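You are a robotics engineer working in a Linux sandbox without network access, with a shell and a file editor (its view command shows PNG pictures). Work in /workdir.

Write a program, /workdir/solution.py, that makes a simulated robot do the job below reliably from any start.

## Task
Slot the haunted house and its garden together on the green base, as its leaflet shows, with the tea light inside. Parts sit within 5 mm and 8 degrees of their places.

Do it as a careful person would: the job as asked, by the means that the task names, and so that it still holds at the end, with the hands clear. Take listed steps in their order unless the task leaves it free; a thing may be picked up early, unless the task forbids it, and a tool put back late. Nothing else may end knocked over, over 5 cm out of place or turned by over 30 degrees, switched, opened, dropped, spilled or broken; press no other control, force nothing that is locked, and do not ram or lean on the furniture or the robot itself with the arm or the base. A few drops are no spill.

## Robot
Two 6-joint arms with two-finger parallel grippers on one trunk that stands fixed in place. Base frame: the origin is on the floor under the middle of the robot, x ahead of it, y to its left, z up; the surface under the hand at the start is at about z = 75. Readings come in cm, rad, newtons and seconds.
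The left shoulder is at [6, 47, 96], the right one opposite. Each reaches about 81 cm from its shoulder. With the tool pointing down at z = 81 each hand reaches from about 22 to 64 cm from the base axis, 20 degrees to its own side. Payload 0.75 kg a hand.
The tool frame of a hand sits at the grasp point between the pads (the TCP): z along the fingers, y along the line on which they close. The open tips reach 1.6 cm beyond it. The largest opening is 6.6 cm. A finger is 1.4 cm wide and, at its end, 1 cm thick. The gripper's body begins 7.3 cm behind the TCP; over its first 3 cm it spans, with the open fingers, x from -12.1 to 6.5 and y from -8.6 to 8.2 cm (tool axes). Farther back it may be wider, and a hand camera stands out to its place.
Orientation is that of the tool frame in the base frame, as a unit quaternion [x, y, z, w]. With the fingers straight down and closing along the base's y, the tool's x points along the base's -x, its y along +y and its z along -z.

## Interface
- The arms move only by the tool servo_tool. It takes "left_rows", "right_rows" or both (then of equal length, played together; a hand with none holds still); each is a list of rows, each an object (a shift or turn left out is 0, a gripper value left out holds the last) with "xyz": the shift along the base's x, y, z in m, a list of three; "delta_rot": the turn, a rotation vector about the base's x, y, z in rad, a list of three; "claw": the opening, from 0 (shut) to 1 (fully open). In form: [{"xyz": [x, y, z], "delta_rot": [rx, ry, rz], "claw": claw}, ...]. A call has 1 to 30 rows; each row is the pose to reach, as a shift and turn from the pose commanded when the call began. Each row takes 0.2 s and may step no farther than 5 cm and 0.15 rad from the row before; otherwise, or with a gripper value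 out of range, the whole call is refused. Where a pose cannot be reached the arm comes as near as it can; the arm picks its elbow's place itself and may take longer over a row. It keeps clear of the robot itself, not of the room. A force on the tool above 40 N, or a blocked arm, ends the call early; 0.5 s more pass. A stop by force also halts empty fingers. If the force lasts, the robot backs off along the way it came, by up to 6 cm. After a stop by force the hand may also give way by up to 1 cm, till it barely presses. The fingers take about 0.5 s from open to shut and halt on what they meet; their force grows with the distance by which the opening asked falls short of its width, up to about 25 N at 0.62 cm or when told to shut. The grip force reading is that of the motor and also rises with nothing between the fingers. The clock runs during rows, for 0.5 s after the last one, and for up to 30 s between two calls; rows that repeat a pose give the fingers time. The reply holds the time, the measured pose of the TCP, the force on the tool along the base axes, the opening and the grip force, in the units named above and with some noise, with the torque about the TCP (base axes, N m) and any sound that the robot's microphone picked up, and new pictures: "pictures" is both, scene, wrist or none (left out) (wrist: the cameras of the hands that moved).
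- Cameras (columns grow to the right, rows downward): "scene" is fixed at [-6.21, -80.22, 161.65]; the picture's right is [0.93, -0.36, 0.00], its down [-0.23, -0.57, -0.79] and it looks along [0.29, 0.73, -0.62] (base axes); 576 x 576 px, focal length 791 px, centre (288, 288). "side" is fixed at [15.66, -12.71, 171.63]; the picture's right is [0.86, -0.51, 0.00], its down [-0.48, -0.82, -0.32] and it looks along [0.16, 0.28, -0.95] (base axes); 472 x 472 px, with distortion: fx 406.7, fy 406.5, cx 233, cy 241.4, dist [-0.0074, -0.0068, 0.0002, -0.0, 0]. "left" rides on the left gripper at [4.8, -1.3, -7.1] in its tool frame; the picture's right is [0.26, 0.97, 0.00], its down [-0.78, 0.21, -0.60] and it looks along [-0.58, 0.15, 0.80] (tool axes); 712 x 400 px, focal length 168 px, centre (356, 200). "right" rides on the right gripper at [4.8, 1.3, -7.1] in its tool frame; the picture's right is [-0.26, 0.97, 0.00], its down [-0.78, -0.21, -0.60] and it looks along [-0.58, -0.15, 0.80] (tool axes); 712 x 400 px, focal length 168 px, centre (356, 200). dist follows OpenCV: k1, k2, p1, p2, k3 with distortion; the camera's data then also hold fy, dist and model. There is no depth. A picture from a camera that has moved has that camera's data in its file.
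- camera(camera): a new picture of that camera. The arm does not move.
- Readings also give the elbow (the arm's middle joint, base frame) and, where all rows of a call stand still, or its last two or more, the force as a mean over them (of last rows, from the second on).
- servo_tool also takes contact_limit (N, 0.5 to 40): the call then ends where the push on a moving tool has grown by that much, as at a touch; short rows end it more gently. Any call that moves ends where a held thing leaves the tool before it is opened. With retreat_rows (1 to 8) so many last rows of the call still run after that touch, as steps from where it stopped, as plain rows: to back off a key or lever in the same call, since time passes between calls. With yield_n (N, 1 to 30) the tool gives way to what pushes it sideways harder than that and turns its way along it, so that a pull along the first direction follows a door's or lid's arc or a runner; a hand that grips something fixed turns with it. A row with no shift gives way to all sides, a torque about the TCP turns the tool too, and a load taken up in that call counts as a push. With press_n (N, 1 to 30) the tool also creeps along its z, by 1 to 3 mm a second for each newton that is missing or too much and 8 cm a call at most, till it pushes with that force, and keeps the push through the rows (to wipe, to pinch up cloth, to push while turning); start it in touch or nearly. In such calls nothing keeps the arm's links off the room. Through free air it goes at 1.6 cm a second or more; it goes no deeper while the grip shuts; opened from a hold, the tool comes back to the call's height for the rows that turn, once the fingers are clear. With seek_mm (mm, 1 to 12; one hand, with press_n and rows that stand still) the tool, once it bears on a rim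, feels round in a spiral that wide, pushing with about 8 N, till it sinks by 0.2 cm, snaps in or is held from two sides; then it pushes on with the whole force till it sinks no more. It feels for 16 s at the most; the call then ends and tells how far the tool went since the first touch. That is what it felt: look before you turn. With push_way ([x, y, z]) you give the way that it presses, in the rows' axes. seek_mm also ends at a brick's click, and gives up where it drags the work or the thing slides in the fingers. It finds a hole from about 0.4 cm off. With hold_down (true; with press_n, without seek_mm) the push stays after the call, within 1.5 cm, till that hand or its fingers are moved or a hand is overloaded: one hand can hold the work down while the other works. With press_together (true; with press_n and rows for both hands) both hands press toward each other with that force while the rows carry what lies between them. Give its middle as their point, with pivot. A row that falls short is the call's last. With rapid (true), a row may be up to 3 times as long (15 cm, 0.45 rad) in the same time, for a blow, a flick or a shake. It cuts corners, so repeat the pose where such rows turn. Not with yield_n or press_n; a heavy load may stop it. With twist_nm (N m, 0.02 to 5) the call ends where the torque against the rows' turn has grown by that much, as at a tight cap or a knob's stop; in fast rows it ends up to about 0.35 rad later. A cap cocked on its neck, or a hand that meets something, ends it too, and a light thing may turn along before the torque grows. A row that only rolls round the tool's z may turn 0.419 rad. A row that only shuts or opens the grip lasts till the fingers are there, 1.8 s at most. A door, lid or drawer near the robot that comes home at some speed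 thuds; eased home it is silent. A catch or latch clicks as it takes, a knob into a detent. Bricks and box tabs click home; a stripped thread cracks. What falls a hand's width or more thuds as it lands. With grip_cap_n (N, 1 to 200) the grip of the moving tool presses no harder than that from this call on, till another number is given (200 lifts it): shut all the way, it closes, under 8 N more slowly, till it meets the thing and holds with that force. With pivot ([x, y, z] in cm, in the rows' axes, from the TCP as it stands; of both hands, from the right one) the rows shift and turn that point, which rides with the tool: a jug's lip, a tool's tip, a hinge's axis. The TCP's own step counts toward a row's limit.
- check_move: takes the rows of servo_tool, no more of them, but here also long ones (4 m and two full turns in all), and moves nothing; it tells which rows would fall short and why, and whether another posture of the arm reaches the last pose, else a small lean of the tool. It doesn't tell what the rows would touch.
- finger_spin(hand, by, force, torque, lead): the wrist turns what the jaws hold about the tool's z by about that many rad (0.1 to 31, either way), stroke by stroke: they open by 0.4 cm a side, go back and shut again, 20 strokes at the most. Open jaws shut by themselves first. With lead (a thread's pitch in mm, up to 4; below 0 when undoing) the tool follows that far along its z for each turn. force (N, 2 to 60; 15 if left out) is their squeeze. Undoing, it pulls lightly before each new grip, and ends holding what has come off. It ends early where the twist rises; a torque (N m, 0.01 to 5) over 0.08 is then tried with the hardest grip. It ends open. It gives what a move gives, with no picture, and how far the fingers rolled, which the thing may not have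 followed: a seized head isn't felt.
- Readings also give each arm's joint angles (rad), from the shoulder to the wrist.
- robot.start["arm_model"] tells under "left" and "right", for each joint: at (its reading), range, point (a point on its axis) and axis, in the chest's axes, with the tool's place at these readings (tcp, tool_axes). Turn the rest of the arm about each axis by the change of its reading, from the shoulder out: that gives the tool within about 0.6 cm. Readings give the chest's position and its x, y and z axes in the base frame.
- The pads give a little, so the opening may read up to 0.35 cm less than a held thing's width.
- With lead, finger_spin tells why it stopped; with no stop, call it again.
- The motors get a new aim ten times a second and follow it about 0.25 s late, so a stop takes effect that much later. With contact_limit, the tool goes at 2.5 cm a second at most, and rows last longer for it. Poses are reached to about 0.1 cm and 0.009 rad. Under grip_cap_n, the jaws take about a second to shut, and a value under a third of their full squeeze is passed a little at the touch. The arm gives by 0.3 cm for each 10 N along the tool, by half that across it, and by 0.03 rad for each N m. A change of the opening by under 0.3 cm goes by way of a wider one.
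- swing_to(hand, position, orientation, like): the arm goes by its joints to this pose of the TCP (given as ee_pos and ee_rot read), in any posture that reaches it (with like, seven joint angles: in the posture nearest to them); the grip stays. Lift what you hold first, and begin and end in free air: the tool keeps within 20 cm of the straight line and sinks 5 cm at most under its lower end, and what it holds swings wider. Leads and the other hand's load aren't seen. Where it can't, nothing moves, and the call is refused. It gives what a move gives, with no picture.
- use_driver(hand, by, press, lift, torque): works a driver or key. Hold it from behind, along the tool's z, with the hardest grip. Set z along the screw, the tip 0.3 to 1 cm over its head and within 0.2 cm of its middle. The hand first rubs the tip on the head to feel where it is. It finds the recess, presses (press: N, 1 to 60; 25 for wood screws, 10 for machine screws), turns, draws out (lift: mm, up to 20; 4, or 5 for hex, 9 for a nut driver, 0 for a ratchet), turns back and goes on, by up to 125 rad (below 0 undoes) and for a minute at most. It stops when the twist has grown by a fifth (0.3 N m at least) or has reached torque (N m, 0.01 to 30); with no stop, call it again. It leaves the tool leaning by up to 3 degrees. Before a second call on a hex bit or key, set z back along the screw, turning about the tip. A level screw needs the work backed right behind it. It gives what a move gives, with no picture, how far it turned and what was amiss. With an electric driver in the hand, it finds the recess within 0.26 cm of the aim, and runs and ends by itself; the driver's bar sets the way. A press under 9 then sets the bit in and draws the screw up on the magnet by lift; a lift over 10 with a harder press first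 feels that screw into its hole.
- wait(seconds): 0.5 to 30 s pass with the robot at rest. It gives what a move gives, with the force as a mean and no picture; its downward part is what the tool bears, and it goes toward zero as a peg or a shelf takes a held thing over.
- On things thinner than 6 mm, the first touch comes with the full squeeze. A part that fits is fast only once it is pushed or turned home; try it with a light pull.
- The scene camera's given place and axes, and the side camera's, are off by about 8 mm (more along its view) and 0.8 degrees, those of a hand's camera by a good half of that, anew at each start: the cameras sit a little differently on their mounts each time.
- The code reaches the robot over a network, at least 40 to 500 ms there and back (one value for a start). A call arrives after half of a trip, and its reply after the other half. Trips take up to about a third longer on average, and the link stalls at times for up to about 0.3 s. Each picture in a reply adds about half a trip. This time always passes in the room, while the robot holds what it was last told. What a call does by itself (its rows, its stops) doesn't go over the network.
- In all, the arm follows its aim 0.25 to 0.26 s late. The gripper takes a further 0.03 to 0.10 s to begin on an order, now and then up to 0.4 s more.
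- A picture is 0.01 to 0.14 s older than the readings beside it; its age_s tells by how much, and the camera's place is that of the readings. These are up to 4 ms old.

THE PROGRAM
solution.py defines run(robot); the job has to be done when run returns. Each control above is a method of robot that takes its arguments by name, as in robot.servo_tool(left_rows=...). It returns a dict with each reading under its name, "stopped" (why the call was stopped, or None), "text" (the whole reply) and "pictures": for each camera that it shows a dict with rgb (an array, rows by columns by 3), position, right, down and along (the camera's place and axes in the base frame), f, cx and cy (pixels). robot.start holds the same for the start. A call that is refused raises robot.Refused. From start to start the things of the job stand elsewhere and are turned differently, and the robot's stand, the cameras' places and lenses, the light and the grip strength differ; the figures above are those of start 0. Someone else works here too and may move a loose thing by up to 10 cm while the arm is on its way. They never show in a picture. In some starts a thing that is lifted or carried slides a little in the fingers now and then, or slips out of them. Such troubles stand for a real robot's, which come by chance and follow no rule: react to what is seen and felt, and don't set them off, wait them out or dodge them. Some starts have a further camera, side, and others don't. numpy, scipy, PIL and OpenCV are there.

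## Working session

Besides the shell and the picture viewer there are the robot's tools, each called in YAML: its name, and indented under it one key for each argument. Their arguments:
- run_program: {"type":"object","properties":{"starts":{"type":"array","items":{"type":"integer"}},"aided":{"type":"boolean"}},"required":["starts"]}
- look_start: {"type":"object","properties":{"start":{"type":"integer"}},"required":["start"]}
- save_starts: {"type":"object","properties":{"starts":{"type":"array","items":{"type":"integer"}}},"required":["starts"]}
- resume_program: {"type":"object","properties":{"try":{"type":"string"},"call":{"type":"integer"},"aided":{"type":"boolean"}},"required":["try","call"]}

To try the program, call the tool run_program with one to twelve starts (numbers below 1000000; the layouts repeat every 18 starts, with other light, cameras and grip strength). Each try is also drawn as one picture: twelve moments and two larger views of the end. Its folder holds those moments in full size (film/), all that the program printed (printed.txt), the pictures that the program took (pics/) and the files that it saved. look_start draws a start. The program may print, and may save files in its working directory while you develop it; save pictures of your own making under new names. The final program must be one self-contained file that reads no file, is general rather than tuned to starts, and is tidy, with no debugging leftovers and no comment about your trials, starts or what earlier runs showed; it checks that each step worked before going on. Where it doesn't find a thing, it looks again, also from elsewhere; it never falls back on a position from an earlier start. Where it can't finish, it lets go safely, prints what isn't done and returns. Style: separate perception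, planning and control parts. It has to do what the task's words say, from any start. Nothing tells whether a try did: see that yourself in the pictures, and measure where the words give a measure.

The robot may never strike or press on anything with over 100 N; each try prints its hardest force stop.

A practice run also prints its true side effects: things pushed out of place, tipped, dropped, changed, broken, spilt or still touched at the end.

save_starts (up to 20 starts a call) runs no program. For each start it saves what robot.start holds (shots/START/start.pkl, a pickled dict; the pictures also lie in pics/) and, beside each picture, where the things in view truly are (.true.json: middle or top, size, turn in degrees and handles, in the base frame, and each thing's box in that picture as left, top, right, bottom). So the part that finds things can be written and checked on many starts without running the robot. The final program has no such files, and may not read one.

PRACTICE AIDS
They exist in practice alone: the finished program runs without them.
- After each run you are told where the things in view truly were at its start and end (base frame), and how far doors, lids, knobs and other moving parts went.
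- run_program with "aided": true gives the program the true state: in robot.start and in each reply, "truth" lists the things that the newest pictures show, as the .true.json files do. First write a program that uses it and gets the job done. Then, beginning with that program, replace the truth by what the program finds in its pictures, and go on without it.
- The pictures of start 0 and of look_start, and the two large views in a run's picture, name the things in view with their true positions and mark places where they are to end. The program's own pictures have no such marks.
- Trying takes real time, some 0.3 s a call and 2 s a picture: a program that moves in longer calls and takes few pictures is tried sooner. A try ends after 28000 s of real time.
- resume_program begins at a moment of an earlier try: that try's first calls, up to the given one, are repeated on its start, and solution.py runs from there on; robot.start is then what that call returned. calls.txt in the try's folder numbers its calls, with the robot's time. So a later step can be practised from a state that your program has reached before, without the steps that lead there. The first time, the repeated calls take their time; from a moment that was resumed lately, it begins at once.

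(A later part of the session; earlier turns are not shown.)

run_program:
  starts: [104,107,108,110,111,112,115,121,124,127,131,132]

```text
start 104: the program ran to its end; ended at 1707 s after 823 calls; force stops 0; side effects: none; picture: runs/048_start104/film.png
truly, at the start (base frame, cm): slotted lawn base middle [41.3, 11.5, 75.7], turned -91.0 degrees; rear house wall middle [57.5, 34.5, 81.2], turned -90.0 degrees; door house wall middle [53.3, 34.5, 81.2], turned -90.0 degrees; short house wall middle [49.1, 34.5, 78.8], turned -90.0 degrees; short house wall middle [44.9, 34.5, 78.8], turned -90.0 degrees; plywood bat middle [45.8, -17.8, 77.2], turned -90.0 degrees; forked tree middle [54.2, -9.8, 80.9], turned -90.0 degrees; tall tree middle [54.2, -18.4, 80.9], turned -90.0 degrees; plywood moon middle [58.4, -14.0, 81.5], turned -90.0 degrees; plywood ghost middle [50.0, -18.0, 78.8], turned -90.0 degrees; plywood gravestone middle [45.8, -9.8, 77.9], turned -90.0 degrees; picket fence middle [40.7, 34.5, 77.4], turned -90.0 degrees; picket fence middle [36.5, 34.5, 77.4], turned -90.0 degrees; garden gate middle [50.0, -9.8, 78.3], turned -90.0 degrees; wooden pumpkin middle [53.3, -24.8, 76.8], turned -154.0 degrees; wooden pumpkin middle [33.6, -14.9, 76.8], turned 108.0 degrees
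truly, at the end (base frame, cm): slotted lawn base middle [42.0, 12.0, 75.7], turned -91.0 degrees; rear house wall middle [48.2, 11.9, 81.2], turned -91.0 degrees; door house wall middle [41.8, 12.0, 81.2], turned -91.0 degrees; short house wall middle [44.9, 7.9, 79.8], turned -1.0 degrees; short house wall middle [45.1, 15.9, 79.8], turned 179.0 degrees; plywood bat middle [44.9, 12.0, 89.0], turned -90.0 degrees; forked tree middle [46.5, 21.9, 80.9], turned 89.0 degrees; tall tree middle [46.4, 21.8, 81.9], turned 0.0 degrees; plywood moon middle [48.2, 1.5, 81.5], turned -90.0 degrees; plywood ghost middle [42.8, 1.7, 78.8], turned -91.0 degrees; plywood gravestone middle [39.4, 22.1, 77.9], turned -91.0 degrees; picket fence middle [34.5, 4.3, 77.4], turned -91.0 degrees; picket fence middle [34.7, 19.9, 77.4], turned -91.0 degrees; garden gate middle [34.6, 12.1, 78.3], turned -91.0 degrees; wooden pumpkin middle [38.0, 6.8, 77.5], turned -72.0 degrees; wooden pumpkin middle [38.2, 16.2, 77.5], turned 176.0 degrees
All parts are in their places.

start 107: the program ran to its end; ended at 1824 s after 777 calls; force stops 0; side effects: none; picture: runs/048_start107/film.png
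truly, at the start (base frame, cm): slotted lawn base middle [38.4, 11.5, 75.7], turned -90.0 degrees; rear house wall middle [52.5, 34.5, 81.2], turned -90.0 degrees; door house wall middle [48.3, 34.5, 81.2], turned -90.0 degrees; short house wall middle [44.1, 34.5, 78.8], turned -90.0 degrees; short house wall middle [39.9, 34.5, 78.8], turned -90.0 degrees; plywood bat middle [40.8, -17.8, 77.2], turned -90.0 degrees; forked tree middle [49.2, -9.8, 80.9], turned -90.0 degrees; tall tree middle [49.2, -18.4, 80.9], turned -90.0 degrees; plywood moon middle [53.4, -14.0, 81.5], turned -90.0 degrees; plywood ghost middle [45.0, -18.0, 78.8], turned -90.0 degrees; plywood gravestone middle [40.8, -9.8, 77.9], turned -90.0 degrees; picket fence middle [35.7, 34.5, 77.4], turned -90.0 degrees; picket fence middle [31.5, 34.5, 77.4], turned -90.0 degrees; garden gate middle [45.0, -9.8, 78.3], turned -90.0 degrees; wooden pumpkin middle [57.3, -20.6, 76.8], turned -59.0 degrees; wooden pumpkin middle [29.1, -12.5, 76.8], turned -85.0 degrees
truly, at the end (base frame, cm): slotted lawn base middle [38.6, 11.5, 75.7], turned -90.0 degrees; rear house wall middle [44.8, 11.4, 81.2], turned -90.0 degrees; door house wall middle [38.4, 11.4, 81.2], turned -90.0 degrees; short house wall middle [41.6, 7.4, 79.8], turned 0.0 degrees; short house wall middle [41.6, 15.4, 79.8], turned 0.0 degrees; plywood bat middle [41.6, 11.4, 89.0], turned -89.0 degrees; forked tree middle [42.9, 21.5, 80.9], turned 90.0 degrees; tall tree middle [42.9, 21.5, 81.9], turned 0.0 degrees; plywood moon middle [45.0, 1.2, 81.5], turned -90.0 degrees; plywood ghost middle [39.6, 1.2, 78.8], turned -90.0 degrees; plywood gravestone middle [35.8, 21.4, 77.9], turned -89.0 degrees; picket fence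 middle [31.2, 3.7, 77.4], turned -90.0 degrees; picket fence middle [31.2, 19.3, 77.4], turned -90.0 degrees; garden gate middle [31.2, 11.5, 78.3], turned -90.0 degrees; wooden pumpkin middle [34.7, 6.3, 77.5], turned -42.0 degrees; wooden pumpkin middle [34.7, 15.7, 77.5], turned -5.0 degrees
All parts are in their places.

start 108: the program ran to its end; ended at 1592 s after 717 calls; force stops 0; side effects: none; picture: runs/048_start108/film.png
truly, at the start (base frame, cm): slotted lawn base middle [32.9, 8.3, 75.7], turned -92.0 degrees; rear house wall middle [47.5, 34.5, 81.2], turned -90.0 degrees; door house wall middle [43.3, 34.5, 81.2], turned -90.0 degrees; short house wall middle [39.1, 34.5, 78.8], turned -90.0 degrees; short house wall middle [34.9, 34.5, 78.8], turned -90.0 degrees; plywood bat middle [35.8, -17.8, 77.2], turned -90.0 degrees; forked tree middle [44.2, -9.8, 80.9], turned -90.0 degrees; tall tree middle [44.2, -18.4, 80.9], turned -90.0 degrees; plywood moon middle [48.4, -14.0, 81.5], turned -90.0 degrees; plywood ghost middle [40.0, -18.0, 78.8], turned -90.0 degrees; plywood gravestone middle [35.8, -9.8, 77.9], turned -90.0 degrees; picket fence middle [30.7, 34.5, 77.4], turned -90.0 degrees; picket fence middle [26.5, 34.5, 77.4], turned -90.0 degrees; garden gate middle [40.0, -9.8, 78.3], turned -90.0 degrees; wooden pumpkin middle [51.8, 4.3, 76.8], turned -88.0 degrees; wooden pumpkin middle [26.4, -21.0, 76.8], turned 132.0 degrees
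truly, at the end (base frame, cm): slotted lawn base middle [33.0, 8.2, 75.7], turned -92.0 degrees; rear house wall middle [39.2, 8.1, 81.2], turned -92.0 degrees; door house wall middle [32.8, 8.3, 81.2], turned -92.0 degrees; short house wall middle [35.9, 4.2, 79.8], turned -2.0 degrees; short house wall middle [36.1, 12.1, 79.8], turned 178.0 degrees; plywood bat middle [36.1, 8.2, 89.0], turned -91.0 degrees; forked tree middle [37.6, 18.0, 80.9], turned -92.0 degrees; tall tree middle [37.6, 18.0, 81.9], turned -2.0 degrees; plywood moon middle [39.1, -2.3, 81.5], turned 88.0 degrees; plywood ghost middle [33.7, -2.1, 78.8], turned -92.0 degrees; plywood gravestone middle [30.5, 18.2, 77.9], turned -91.0 degrees; picket fence middle [25.3, 0.7, 77.4], turned -92.0 degrees; picket fence middle [25.8, 16.3, 77.4], turned -92.0 degrees; garden gate middle [25.6, 8.5, 78.3], turned -92.0 degrees; wooden pumpkin middle [29.3, 12.5, 77.5], turned -11.0 degrees; wooden pumpkin middle [28.9, 3.1, 77.5], turned -36.0 degrees
All parts are in their places.

start 110: the program ran to its end; ended at 1809 s after 814 calls; force stops 0; side effects: none; picture: runs/048_start110/film.png
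truly, at the start (base frame, cm): slotted lawn base middle [37.9, 10.9, 75.7], turned -84.0 degrees; rear house wall middle [52.5, 34.5, 81.2], turned -90.0 degrees; door house wall middle [48.3, 34.5, 81.2], turned -90.0 degrees; short house wall middle [44.1, 34.5, 78.8], turned -90.0 degrees; short house wall middle [39.9, 34.5, 78.8], turned -90.0 degrees; plywood bat middle [40.8, -17.8, 77.2], turned -90.0 degrees; forked tree middle [49.2, -9.8, 80.9], turned -90.0 degrees; tall tree middle [49.2, -18.4, 80.9], turned -90.0 degrees; plywood moon middle [53.4, -14.0, 81.5], turned -90.0 degrees; plywood ghost middle [45.0, -18.0, 78.8], turned -90.0 degrees; plywood gravestone middle [40.8, -9.8, 77.9], turned -90.0 degrees; picket fence middle [35.7, 34.5, 77.4], turned -90.0 degrees; picket fence middle [31.5, 34.5, 77.4], turned -90.0 degrees; garden gate middle [45.0, -9.8, 78.3], turned -90.0 degrees; wooden pumpkin middle [56.2, -25.8, 76.8], turned -94.0 degrees; wooden pumpkin middle [29.0, -15.8, 76.8], turned 98.0 degrees
truly, at the end (base frame, cm): slotted lawn base middle [38.1, 10.9, 75.7], turned -84.0 degrees; rear house wall middle [44.3, 11.5, 81.2], turned -84.0 degrees; door house wall middle [37.9, 10.9, 81.2], turned -84.0 degrees; short house wall middle [41.5, 7.2, 79.8], turned 6.0 degrees; short house wall middle [40.7, 15.2, 79.8], turned -174.0 degrees; plywood bat middle [41.2, 11.2, 89.0], turned -84.0 degrees; forked tree middle [41.3, 21.3, 80.9], turned 96.0 degrees; tall tree middle [41.3, 21.3, 81.9], turned 10.0 degrees; plywood moon middle [45.5, 1.3, 81.5], turned -84.0 degrees; plywood ghost middle [40.1, 0.8, 78.8], turned -84.0 degrees; plywood gravestone middle [34.3, 20.5, 77.9], turned -84.0 degrees; picket fence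 middle [31.5, 2.4, 77.4], turned -84.0 degrees; picket fence middle [29.9, 17.8, 77.4], turned -84.0 degrees; garden gate middle [30.7, 10.1, 78.3], turned -84.0 degrees; wooden pumpkin middle [34.8, 5.3, 77.5], turned -58.0 degrees; wooden pumpkin middle [33.8, 14.7, 77.5], turned -162.0 degrees
All parts are in their places.

start 111: the program ran to its end; ended at 2113 s after 875 calls; force stops 0; side effects: none; picture: runs/048_start111/film.png
truly, at the start (base frame, cm): slotted lawn base middle [32.7, 16.2, 75.7], turned -88.0 degrees; rear house wall middle [47.5, 39.5, 81.2], turned -90.0 degrees; door house wall middle [43.3, 39.5, 81.2], turned -90.0 degrees; short house wall middle [39.1, 39.5, 78.8], turned -90.0 degrees; short house wall middle [34.9, 39.5, 78.8], turned -90.0 degrees; plywood bat middle [35.8, -12.8, 77.2], turned -90.0 degrees; forked tree middle [44.2, -4.8, 80.9], turned -90.0 degrees; tall tree middle [44.2, -13.4, 80.9], turned -90.0 degrees; plywood moon middle [48.4, -9.0, 81.5], turned -90.0 degrees; plywood ghost middle [40.0, -13.0, 78.8], turned -90.0 degrees; plywood gravestone middle [35.8, -4.8, 77.9], turned -90.0 degrees; picket fence middle [30.7, 39.5, 77.4], turned -90.0 degrees; picket fence middle [26.5, 39.5, 77.4], turned -90.0 degrees; garden gate middle [40.0, -4.8, 78.3], turned -90.0 degrees; wooden pumpkin middle [24.1, -15.5, 76.8], turned -108.0 degrees; wooden pumpkin middle [47.6, -19.3, 76.3], turned 131.0 degrees
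truly, at the end (base frame, cm): slotted lawn base middle [32.8, 16.3, 75.7], turned -88.0 degrees; rear house wall middle [39.1, 16.6, 81.2], turned -88.0 degrees; door house wall middle [32.7, 16.4, 81.2], turned -88.0 degrees; short house wall middle [36.0, 12.5, 79.8], turned 2.0 degrees; short house wall middle [35.7, 20.4, 79.8], turned 2.0 degrees; plywood bat middle [35.8, 16.6, 89.0], turned -88.0 degrees; forked tree middle [36.8, 26.4, 80.9], turned -88.0 degrees; tall tree middle [36.8, 26.4, 81.9], turned 2.0 degrees; plywood moon middle [39.6, 6.2, 81.5], turned -88.0 degrees; plywood ghost middle [34.2, 6.0, 78.8], turned -88.0 degrees; plywood gravestone middle [29.7, 26.3, 77.9], turned -88.0 degrees; picket fence middle [25.7, 8.3, 77.4], turned -88.0 degrees; picket fence middle [25.2, 24.0, 77.4], turned -88.0 degrees; wooden pumpkin middle [28.9, 20.4, 77.5], turned 112.0 degrees; wooden pumpkin middle [29.2, 11.0, 77.5], turned -152.0 degrees; battery tea light middle [35.8, 16.4, 77.9], turned 108.0 degrees
first pumpkin: it lies otherwise than it did
bat: it does not show in its place
All parts are in their places.

start 112: the program ran to its end; ended at 1846 s after 838 calls; force stops 0; side effects: none; picture: runs/048_start112/film.png
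truly, at the start (base frame, cm): slotted lawn base middle [37.5, 13.9, 75.7], turned -86.0 degrees; rear house wall middle [52.5, 39.5, 81.2], turned -90.0 degrees; door house wall middle [48.3, 39.5, 81.2], turned -90.0 degrees; short house wall middle [44.1, 39.5, 78.8], turned -90.0 degrees; short house wall middle [39.9, 39.5, 78.8], turned -90.0 degrees; plywood bat middle [40.8, -12.8, 77.2], turned -90.0 degrees; forked tree middle [49.2, -4.8, 80.9], turned -90.0 degrees; tall tree middle [49.2, -13.4, 80.9], turned -90.0 degrees; plywood moon middle [53.4, -9.0, 81.5], turned -90.0 degrees; plywood ghost middle [45.0, -13.0, 78.8], turned -90.0 degrees; plywood gravestone middle [40.8, -4.8, 77.9], turned -90.0 degrees; picket fence middle [35.7, 39.5, 77.4], turned -90.0 degrees; picket fence middle [31.5, 39.5, 77.4], turned -90.0 degrees; garden gate middle [45.0, -4.8, 78.3], turned -90.0 degrees; wooden pumpkin middle [60.2, -10.7, 76.8], turned -122.0 degrees; wooden pumpkin middle [56.4, 0.5, 76.8], turned 57.0 degrees
truly, at the end (base frame, cm): slotted lawn base middle [37.8, 14.2, 75.7], turned -86.0 degrees; rear house wall middle [44.0, 14.6, 81.2], turned -86.0 degrees; door house wall middle [37.6, 14.2, 81.2], turned -86.0 degrees; short house wall middle [41.1, 10.4, 79.8], turned -176.0 degrees; short house wall middle [40.5, 18.4, 79.8], turned 4.0 degrees; plywood bat middle [40.8, 14.5, 89.0], turned -86.0 degrees; forked tree middle [41.1, 24.5, 80.9], turned -86.0 degrees; tall tree middle [41.3, 24.5, 81.9], turned 4.0 degrees; plywood moon middle [44.9, 4.3, 81.5], turned -86.0 degrees; plywood ghost middle [39.5, 4.0, 78.8], turned -87.0 degrees; plywood gravestone middle [34.2, 24.0, 77.9], turned -86.0 degrees; picket fence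 middle [31.0, 5.9, 77.4], turned -86.0 degrees; picket fence middle [29.8, 21.5, 77.4], turned -86.0 degrees; garden gate middle [30.4, 13.7, 78.3], turned -86.0 degrees; wooden pumpkin middle [34.3, 8.7, 77.5], turned -149.0 degrees; wooden pumpkin middle [33.6, 18.0, 77.5], turned 134.0 degrees
All parts are in their places.

start 115: the program ran to its end; ended at 1714 s after 808 calls; force stops 0; side effects: none; picture: runs/048_start115/film.png
truly, at the start (base frame, cm): slotted lawn base middle [37.3, 11.3, 75.7], turned -84.0 degrees; rear house wall middle [52.5, 34.5, 81.2], turned -90.0 degrees; door house wall middle [48.3, 34.5, 81.2], turned -90.0 degrees; short house wall middle [44.1, 34.5, 78.8], turned -90.0 degrees; short house wall middle [39.9, 34.5, 78.8], turned -90.0 degrees; plywood bat middle [40.8, -17.8, 77.2], turned -90.0 degrees; forked tree middle [49.2, -9.8, 80.9], turned -90.0 degrees; tall tree middle [49.2, -18.4, 80.9], turned -90.0 degrees; plywood moon middle [53.4, -14.0, 81.5], turned -90.0 degrees; plywood ghost middle [45.0, -18.0, 78.8], turned -90.0 degrees; plywood gravestone middle [40.8, -9.8, 77.9], turned -90.0 degrees; picket fence middle [35.7, 34.5, 77.4], turned -90.0 degrees; picket fence middle [31.5, 34.5, 77.4], turned -90.0 degrees; garden gate middle [45.0, -9.8, 78.3], turned -90.0 degrees; wooden pumpkin middle [56.9, -24.1, 76.8], turned 4.0 degrees; wooden pumpkin middle [29.4, -14.9, 76.4], turned -94.0 degrees
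truly, at the end (base frame, cm): slotted lawn base middle [37.4, 11.5, 75.7], turned -84.0 degrees; rear house wall middle [43.5, 12.3, 81.2], turned -83.0 degrees; door house wall middle [37.2, 11.5, 81.2], turned -83.0 degrees; short house wall middle [40.8, 7.9, 79.8], turned 7.0 degrees; short house wall middle [39.9, 15.9, 79.8], turned 6.0 degrees; plywood bat middle [40.4, 11.9, 89.0], turned -83.0 degrees; forked tree middle [40.5, 22.0, 80.9], turned 96.0 degrees; tall tree middle [40.5, 22.0, 81.9], turned 7.0 degrees; plywood moon middle [44.9, 2.0, 81.5], turned -84.0 degrees; plywood ghost middle [39.6, 1.4, 78.8], turned -83.0 degrees; plywood gravestone middle [33.5, 21.2, 77.9], turned -83.0 degrees; picket fence middle [30.9, 3.0, 77.4], turned -83.0 degrees; picket fence middle [29.2, 18.5, 77.4], turned -84.0 degrees; garden gate middle [30.1, 10.7, 78.3], turned -83.0 degrees; wooden pumpkin middle [34.1, 5.9, 77.5], turned 24.0 degrees; wooden pumpkin middle [33.1, 15.3, 77.5], turned 77.0 degrees
All parts are in their places.

start 121: the program ran to its end; ended at 2485 s after 1018 calls; force stops 0; side effects: none; picture: runs/048_start121/film.png
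truly, at the start (base frame, cm): slotted lawn base middle [31.8, 18.9, 75.7], turned -88.0 degrees; rear house wall middle [47.5, 39.5, 81.2], turned -90.0 degrees; door house wall middle [43.3, 39.5, 81.2], turned -90.0 degrees; short house wall middle [39.1, 39.5, 78.8], turned -90.0 degrees; short house wall middle [34.9, 39.5, 78.8], turned -90.0 degrees; plywood bat middle [35.8, -12.8, 77.2], turned -90.0 degrees; forked tree middle [44.2, -4.8, 80.9], turned -90.0 degrees; tall tree middle [44.2, -13.4, 80.9], turned -90.0 degrees; plywood moon middle [48.4, -9.0, 81.5], turned -90.0 degrees; plywood ghost middle [40.0, -13.0, 78.8], turned -90.0 degrees; plywood gravestone middle [35.8, -4.8, 77.9], turned -90.0 degrees; picket fence middle [30.7, 39.5, 77.4], turned -90.0 degrees; picket fence middle [26.5, 39.5, 77.4], turned -90.0 degrees; garden gate middle [40.0, -4.8, 78.3], turned -90.0 degrees; wooden pumpkin middle [27.1, -1.8, 76.8], turned 121.0 degrees; wooden pumpkin middle [26.5, -13.3, 76.8], turned -136.0 degrees
truly, at the end (base frame, cm): slotted lawn base middle [31.9, 18.9, 75.7], turned -88.0 degrees; rear house wall middle [38.1, 19.2, 81.2], turned -88.0 degrees; door house wall middle [31.7, 19.0, 81.2], turned -88.0 degrees; short house wall middle [35.1, 15.1, 79.8], turned 2.0 degrees; short house wall middle [34.8, 23.1, 79.8], turned -178.0 degrees; plywood bat middle [35.0, 19.1, 89.0], turned -90.0 degrees; forked tree middle [35.9, 29.0, 80.9], turned -88.0 degrees; tall tree middle [30.5, 4.8, 76.5], turned 20.0 degrees; plywood moon middle [38.7, 8.9, 81.5], turned -88.0 degrees; plywood ghost middle [33.3, 8.7, 78.8], turned -88.0 degrees; plywood gravestone middle [28.8, 28.8, 77.9], turned -87.0 degrees; picket fence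 middle [24.8, 10.9, 77.4], turned -88.0 degrees; picket fence middle [24.2, 26.5, 77.4], turned -88.0 degrees; garden gate middle [24.5, 18.7, 78.3], turned -88.0 degrees; wooden pumpkin middle [27.9, 23.0, 77.5], turned -54.0 degrees; wooden pumpkin middle [28.3, 13.6, 77.5], turned 18.0 degrees
tall tree: it is not in the fingers
tall tree: it is not where it was
tall tree: it was not found
ghost: it does not go in
ghost: it does not go in
Not done: tall tree

start 124: the program ran to its end; ended at 1852 s after 833 calls; force stops 0; side effects: none; picture: runs/048_start124/film.png
truly, at the start (base frame, cm): slotted lawn base middle [43.7, 9.0, 75.7], turned -89.0 degrees; rear house wall middle [57.5, 34.5, 81.2], turned -90.0 degrees; door house wall middle [53.3, 34.5, 81.2], turned -90.0 degrees; short house wall middle [49.1, 34.5, 78.8], turned -90.0 degrees; short house wall middle [44.9, 34.5, 78.8], turned -90.0 degrees; plywood bat middle [45.8, -17.8, 77.2], turned -90.0 degrees; forked tree middle [54.2, -9.8, 80.9], turned -90.0 degrees; tall tree middle [54.2, -18.4, 80.9], turned -90.0 degrees; plywood moon middle [58.4, -14.0, 81.5], turned -90.0 degrees; plywood ghost middle [50.0, -18.0, 78.8], turned -90.0 degrees; plywood gravestone middle [45.8, -9.8, 77.9], turned -90.0 degrees; picket fence middle [40.7, 34.5, 77.4], turned -90.0 degrees; picket fence middle [36.5, 34.5, 77.4], turned -90.0 degrees; garden gate middle [50.0, -9.8, 78.3], turned -90.0 degrees; wooden pumpkin middle [34.3, -9.9, 76.8], turned -151.0 degrees; wooden pumpkin middle [32.4, -17.7, 76.8], turned -64.0 degrees
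truly, at the end (base frame, cm): slotted lawn base middle [44.0, 9.0, 75.7], turned -89.0 degrees; rear house wall middle [50.2, 9.0, 81.2], turned -89.0 degrees; door house wall middle [43.8, 8.9, 81.2], turned -89.0 degrees; short house wall middle [47.0, 5.0, 79.8], turned -179.0 degrees; short house wall middle [46.9, 13.0, 79.8], turned -179.0 degrees; plywood bat middle [46.9, 9.0, 89.0], turned -89.0 degrees; forked tree middle [48.1, 19.0, 80.9], turned -89.0 degrees; tall tree middle [48.2, 18.9, 81.9], turned 1.0 degrees; plywood moon middle [50.5, -1.2, 81.5], turned -90.0 degrees; plywood ghost middle [45.1, -1.3, 78.8], turned -89.0 degrees; plywood gravestone middle [41.0, 19.0, 77.9], turned 91.0 degrees; picket fence middle [36.7, 1.1, 77.4], turned -89.0 degrees; picket fence middle [36.5, 16.7, 77.4], turned -89.0 degrees; garden gate middle [36.5, 8.9, 78.3], turned -89.0 degrees; wooden pumpkin middle [40.0, 13.1, 77.5], turned -117.0 degrees; wooden pumpkin middle [40.1, 3.7, 77.5], turned -43.0 degrees
All parts are in their places.

start 127: the program ran to its end; ended at 2045 s after 934 calls; force stops 1, the hardest at 40 N; side effects: house fork on the floor; picture: runs/048_start127/film.png
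truly, at the start (base frame, cm): slotted lawn base middle [42.5, 10.5, 75.7], turned -97.0 degrees; rear house wall middle [57.5, 34.5, 81.2], turned -90.0 degrees; door house wall middle [53.3, 34.5, 81.2], turned -90.0 degrees; short house wall middle [49.1, 34.5, 78.8], turned -90.0 degrees; short house wall middle [44.9, 34.5, 78.8], turned -90.0 degrees; plywood bat middle [45.8, -17.8, 77.2], turned -90.0 degrees; forked tree middle [54.2, -9.8, 80.9], turned -90.0 degrees; tall tree middle [54.2, -18.4, 80.9], turned -90.0 degrees; plywood moon middle [58.4, -14.0, 81.5], turned -90.0 degrees; plywood ghost middle [50.0, -18.0, 78.8], turned -90.0 degrees; plywood gravestone middle [45.8, -9.8, 77.9], turned -90.0 degrees; picket fence middle [40.7, 34.5, 77.4], turned -90.0 degrees; picket fence middle [36.5, 34.5, 77.4], turned -90.0 degrees; garden gate middle [50.0, -9.8, 78.3], turned -90.0 degrees; wooden pumpkin middle [31.2, -24.6, 76.3], turned 67.0 degrees; wooden pumpkin middle [54.1, -24.5, 76.8], turned -38.0 degrees
truly, at the end (base frame, cm): slotted lawn base middle [42.7, 10.9, 75.7], turned -97.0 degrees; rear house wall middle [48.8, 10.2, 81.2], turned -97.0 degrees; door house wall middle [42.5, 11.0, 81.2], turned -97.0 degrees; short house wall middle [45.2, 6.6, 79.8], turned 173.0 degrees; short house wall middle [46.2, 14.6, 79.8], turned -7.0 degrees; plywood bat middle [45.7, 10.6, 89.0], turned -97.0 degrees; forked tree middle [25.6, 3.9, 3.4], turned 99.0 degrees; tall tree middle [54.2, -18.4, 80.9], turned -90.0 degrees; plywood moon middle [58.4, -14.0, 81.5], turned -90.0 degrees; plywood ghost middle [50.0, -18.0, 78.8], turned -90.0 degrees; plywood gravestone middle [46.1, -9.8, 77.9], turned -90.0 degrees; picket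 fence middle [40.7, 34.5, 77.4], turned -90.0 degrees; picket fence middle [36.5, 34.5, 77.4], turned -90.0 degrees; garden gate middle [50.0, -9.8, 78.3], turned -90.0 degrees; wooden pumpkin middle [31.2, -24.6, 76.3], turned 67.0 degrees; wooden pumpkin middle [54.1, -24.5, 76.8], turned -38.0 degrees
forked tree: it is not in the fingers
forked tree: it was not found
gravestone: it does not go in
gravestone: it does not go in
gravestone: it does not go in
gravestone: it does not go in
gravestone: it does not go in
gravestone: it has turned in the fingers
gravestone: no way was found to put it down
gravestone: no way was found to put it down
gravestone: no way was found to put it down
gravestone: no way was found to put it down
gravestone: no way was found to put it down
gravestone: no way was found to put it down
Traceback (most recent call last):
  File "solution.py", line 2838, in run
    try: exec(open(_CFG['exp']).read(), globals() | dict(job=job, world=job.world, arms=job.arms, G=globals())) if _CFG.get('exp') else job.run()
  File "solution.py", line 2691, in run
    if NEEDS.get(name) in (None, *done) and self.fit(name):
  File "solution.py", line 2831, in fit
    pickle.dump(dict(world=_snap(job.world), aim=job.arms.aim, play=job.arms.play, extra={k: v for k, v in job.__dict__.items() if k not in ('world', 'arms', 'v
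_pickle.PicklingError: Can't pickle <class '<run_path>.Place'>: import of module '<run_path>' failed

start 131: the program ran to its end; ended at 2137 s after 918 calls; force stops 0; side effects: none; picture: runs/048_start131/film.png
truly, at the start (base frame, cm): slotted lawn base middle [42.6, 12.0, 75.7], turned -90.0 degrees; rear house wall middle [57.5, 34.5, 81.2], turned -90.0 degrees; door house wall middle [53.3, 34.5, 81.2], turned -90.0 degrees; short house wall middle [49.1, 34.5, 78.8], turned -90.0 degrees; short house wall middle [44.9, 34.5, 78.8], turned -90.0 degrees; plywood bat middle [45.8, -17.8, 77.2], turned -90.0 degrees; forked tree middle [54.2, -9.8, 80.9], turned -90.0 degrees; tall tree middle [54.2, -18.4, 80.9], turned -90.0 degrees; plywood moon middle [58.4, -14.0, 81.5], turned -90.0 degrees; plywood ghost middle [50.0, -18.0, 78.8], turned -90.0 degrees; plywood gravestone middle [45.8, -9.8, 77.9], turned -90.0 degrees; picket fence middle [40.7, 34.5, 77.4], turned -90.0 degrees; picket fence middle [36.5, 34.5, 77.4], turned -90.0 degrees; garden gate middle [50.0, -9.8, 78.3], turned -90.0 degrees; wooden pumpkin middle [65.3, -23.4, 76.4], turned -99.0 degrees; wooden pumpkin middle [63.6, -8.0, 76.3], turned -96.0 degrees
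truly, at the end (base frame, cm): slotted lawn base middle [43.1, 12.1, 75.7], turned -90.0 degrees; rear house wall middle [49.3, 12.1, 81.2], turned -90.0 degrees; door house wall middle [42.9, 12.1, 81.2], turned -90.0 degrees; short house wall middle [46.1, 8.1, 79.8], turned 0.0 degrees; short house wall middle [46.1, 16.1, 79.8], turned 0.0 degrees; plywood bat middle [46.1, 12.1, 89.0], turned -90.0 degrees; forked tree middle [47.4, 22.1, 80.9], turned 90.0 degrees; tall tree middle [47.4, 22.2, 81.9], turned 0.0 degrees; plywood moon middle [49.4, 1.8, 81.5], turned -90.0 degrees; plywood ghost middle [44.1, 1.8, 78.8], turned -90.0 degrees; plywood gravestone middle [40.3, 22.1, 77.9], turned -90.0 degrees; picket fence middle [35.7, 4.4, 77.4], turned -90.0 degrees; picket fence middle [35.7, 19.9, 77.4], turned -90.0 degrees; garden gate middle [35.7, 12.1, 78.3], turned -90.0 degrees; wooden pumpkin middle [39.2, 6.9, 77.5], turned -137.0 degrees; wooden pumpkin middle [39.3, 16.3, 77.5], turned -14.0 degrees
All parts are in their places.

start 132: the program ran to its end; ended at 1494 s after 690 calls; force stops 0; side effects: none; picture: runs/048_start132/film.png
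truly, at the start (base frame, cm): slotted lawn base middle [28.4, 16.5, 75.7], turned -90.0 degrees; rear house wall middle [42.5, 39.5, 81.2], turned -90.0 degrees; door house wall middle [38.3, 39.5, 81.2], turned -90.0 degrees; short house wall middle [34.1, 39.5, 78.8], turned -90.0 degrees; short house wall middle [29.9, 39.5, 78.8], turned -90.0 degrees; plywood bat middle [30.8, -12.8, 77.2], turned -90.0 degrees; forked tree middle [39.2, -4.8, 80.9], turned -90.0 degrees; tall tree middle [39.2, -13.4, 80.9], turned -90.0 degrees; plywood moon middle [43.4, -9.0, 81.5], turned -90.0 degrees; plywood ghost middle [35.0, -13.0, 78.8], turned -90.0 degrees; plywood gravestone middle [30.8, -4.8, 77.9], turned -90.0 degrees; picket fence middle [25.7, 39.5, 77.4], turned -90.0 degrees; picket fence middle [21.5, 39.5, 77.4], turned -90.0 degrees; garden gate middle [35.0, -4.8, 78.3], turned -90.0 degrees; wooden pumpkin middle [19.9, -4.2, 76.3], turned 129.0 degrees; wooden pumpkin middle [34.2, -20.6, 76.8], turned 35.0 degrees
truly, at the end (base frame, cm): slotted lawn base middle [28.4, 16.5, 75.7], turned -90.0 degrees; rear house wall middle [34.5, 16.6, 81.2], turned -89.0 degrees; door house wall middle [28.2, 16.6, 81.2], turned -89.0 degrees; short house wall middle [31.4, 12.6, 79.8], turned 0.0 degrees; short house wall middle [31.3, 20.6, 79.8], turned 0.0 degrees; plywood bat middle [31.4, 16.6, 89.0], turned -90.0 degrees; forked tree middle [32.6, 26.5, 80.9], turned -90.0 degrees; tall tree middle [32.6, 26.5, 81.9], turned -180.0 degrees; plywood moon middle [34.8, 6.3, 81.5], turned 90.0 degrees; plywood ghost middle [29.4, 6.2, 78.8], turned -90.0 degrees; plywood gravestone middle [25.5, 26.6, 77.9], turned -90.0 degrees; picket fence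 middle [21.0, 8.8, 77.4], turned 91.0 degrees; picket fence middle [20.9, 24.3, 77.4], turned 90.0 degrees; garden gate middle [21.0, 16.5, 78.3], turned -90.0 degrees; wooden pumpkin middle [24.4, 20.8, 77.5], turned 124.0 degrees; wooden pumpkin middle [24.5, 11.3, 77.5], turned -177.0 degrees
All parts are in their places.
```

```bash
cd /workdir; ls runs | tail -20; grep -nE "^[a-z ]+: |=====|STOP|TEXT" runs/048_start121/trace.txt | head -80
```

```text
043_start114
043_start95
043_start98
043_start99
044_start75
045_start75
046_start75
047_start75
048_start104
048_start107
048_start108
048_start110
048_start111
048_start112
048_start115
048_start121
048_start124
048_start127
048_start131
048_start132
50:[47 195s] ===== tea light 
68:[71 279s]    STOP stopped in row 1 (right hand): the force on the tool changed by as much as was asked; the commanded pose now l
77:[80 294s] ===== door wall 
104:[120 374s] ===== rear wall 
127:[146 424s] ===== first side wall 
157:[194 508s] ===== second side wall 
186:[241 589s] ===== roof 
213:[276 663s] ===== bat 
239:[312 740s] ===== forked tree 
255:[340 809s]    STOP stopped in row 1 (left hand): the force on the tool changed by as much as was asked; the commanded pose now li
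264:[349 825s] ===== tall tree 
275:tall tree: it is not in the fingers
278:[367 865s]    STOP stopped in row 1 (right hand): the held thing left the tool; the commanded pose is now the measured one
291:tall tree: it is not where it was
359:tall tree: it was not found
360:[463 1259s] ===== gravestone 
383:[498 1333s] ===== ghost 
408:[538 1416s]    STOP stopped in row 1 (right hand): the force on the tool changed by as much as was asked; the commanded pose now l
444:ghost: it does not go in
471:[617 1561s]    STOP stopped in row 1 (right hand): the force on the tool changed by as much as was asked; the commanded pose now l
498:ghost: it does not go in
515:[665 1648s]    STOP stopped in row 1 (right hand): the force on the tool changed by as much as was asked; the commanded pose now l
585:[759 1812s] ===== moon 
610:[793 1880s] ===== first pumpkin 
640:[832 1997s] ===== second pumpkin 
699:[904 2221s] ===== gate 
724:[941 2299s] ===== first fence 
749:[977 2378s] ===== second fence 
768:[1001 2434s]    STOP stopped in row 1 (left hand): the force on the tool changed by as much as was asked; the commanded pose now li
```

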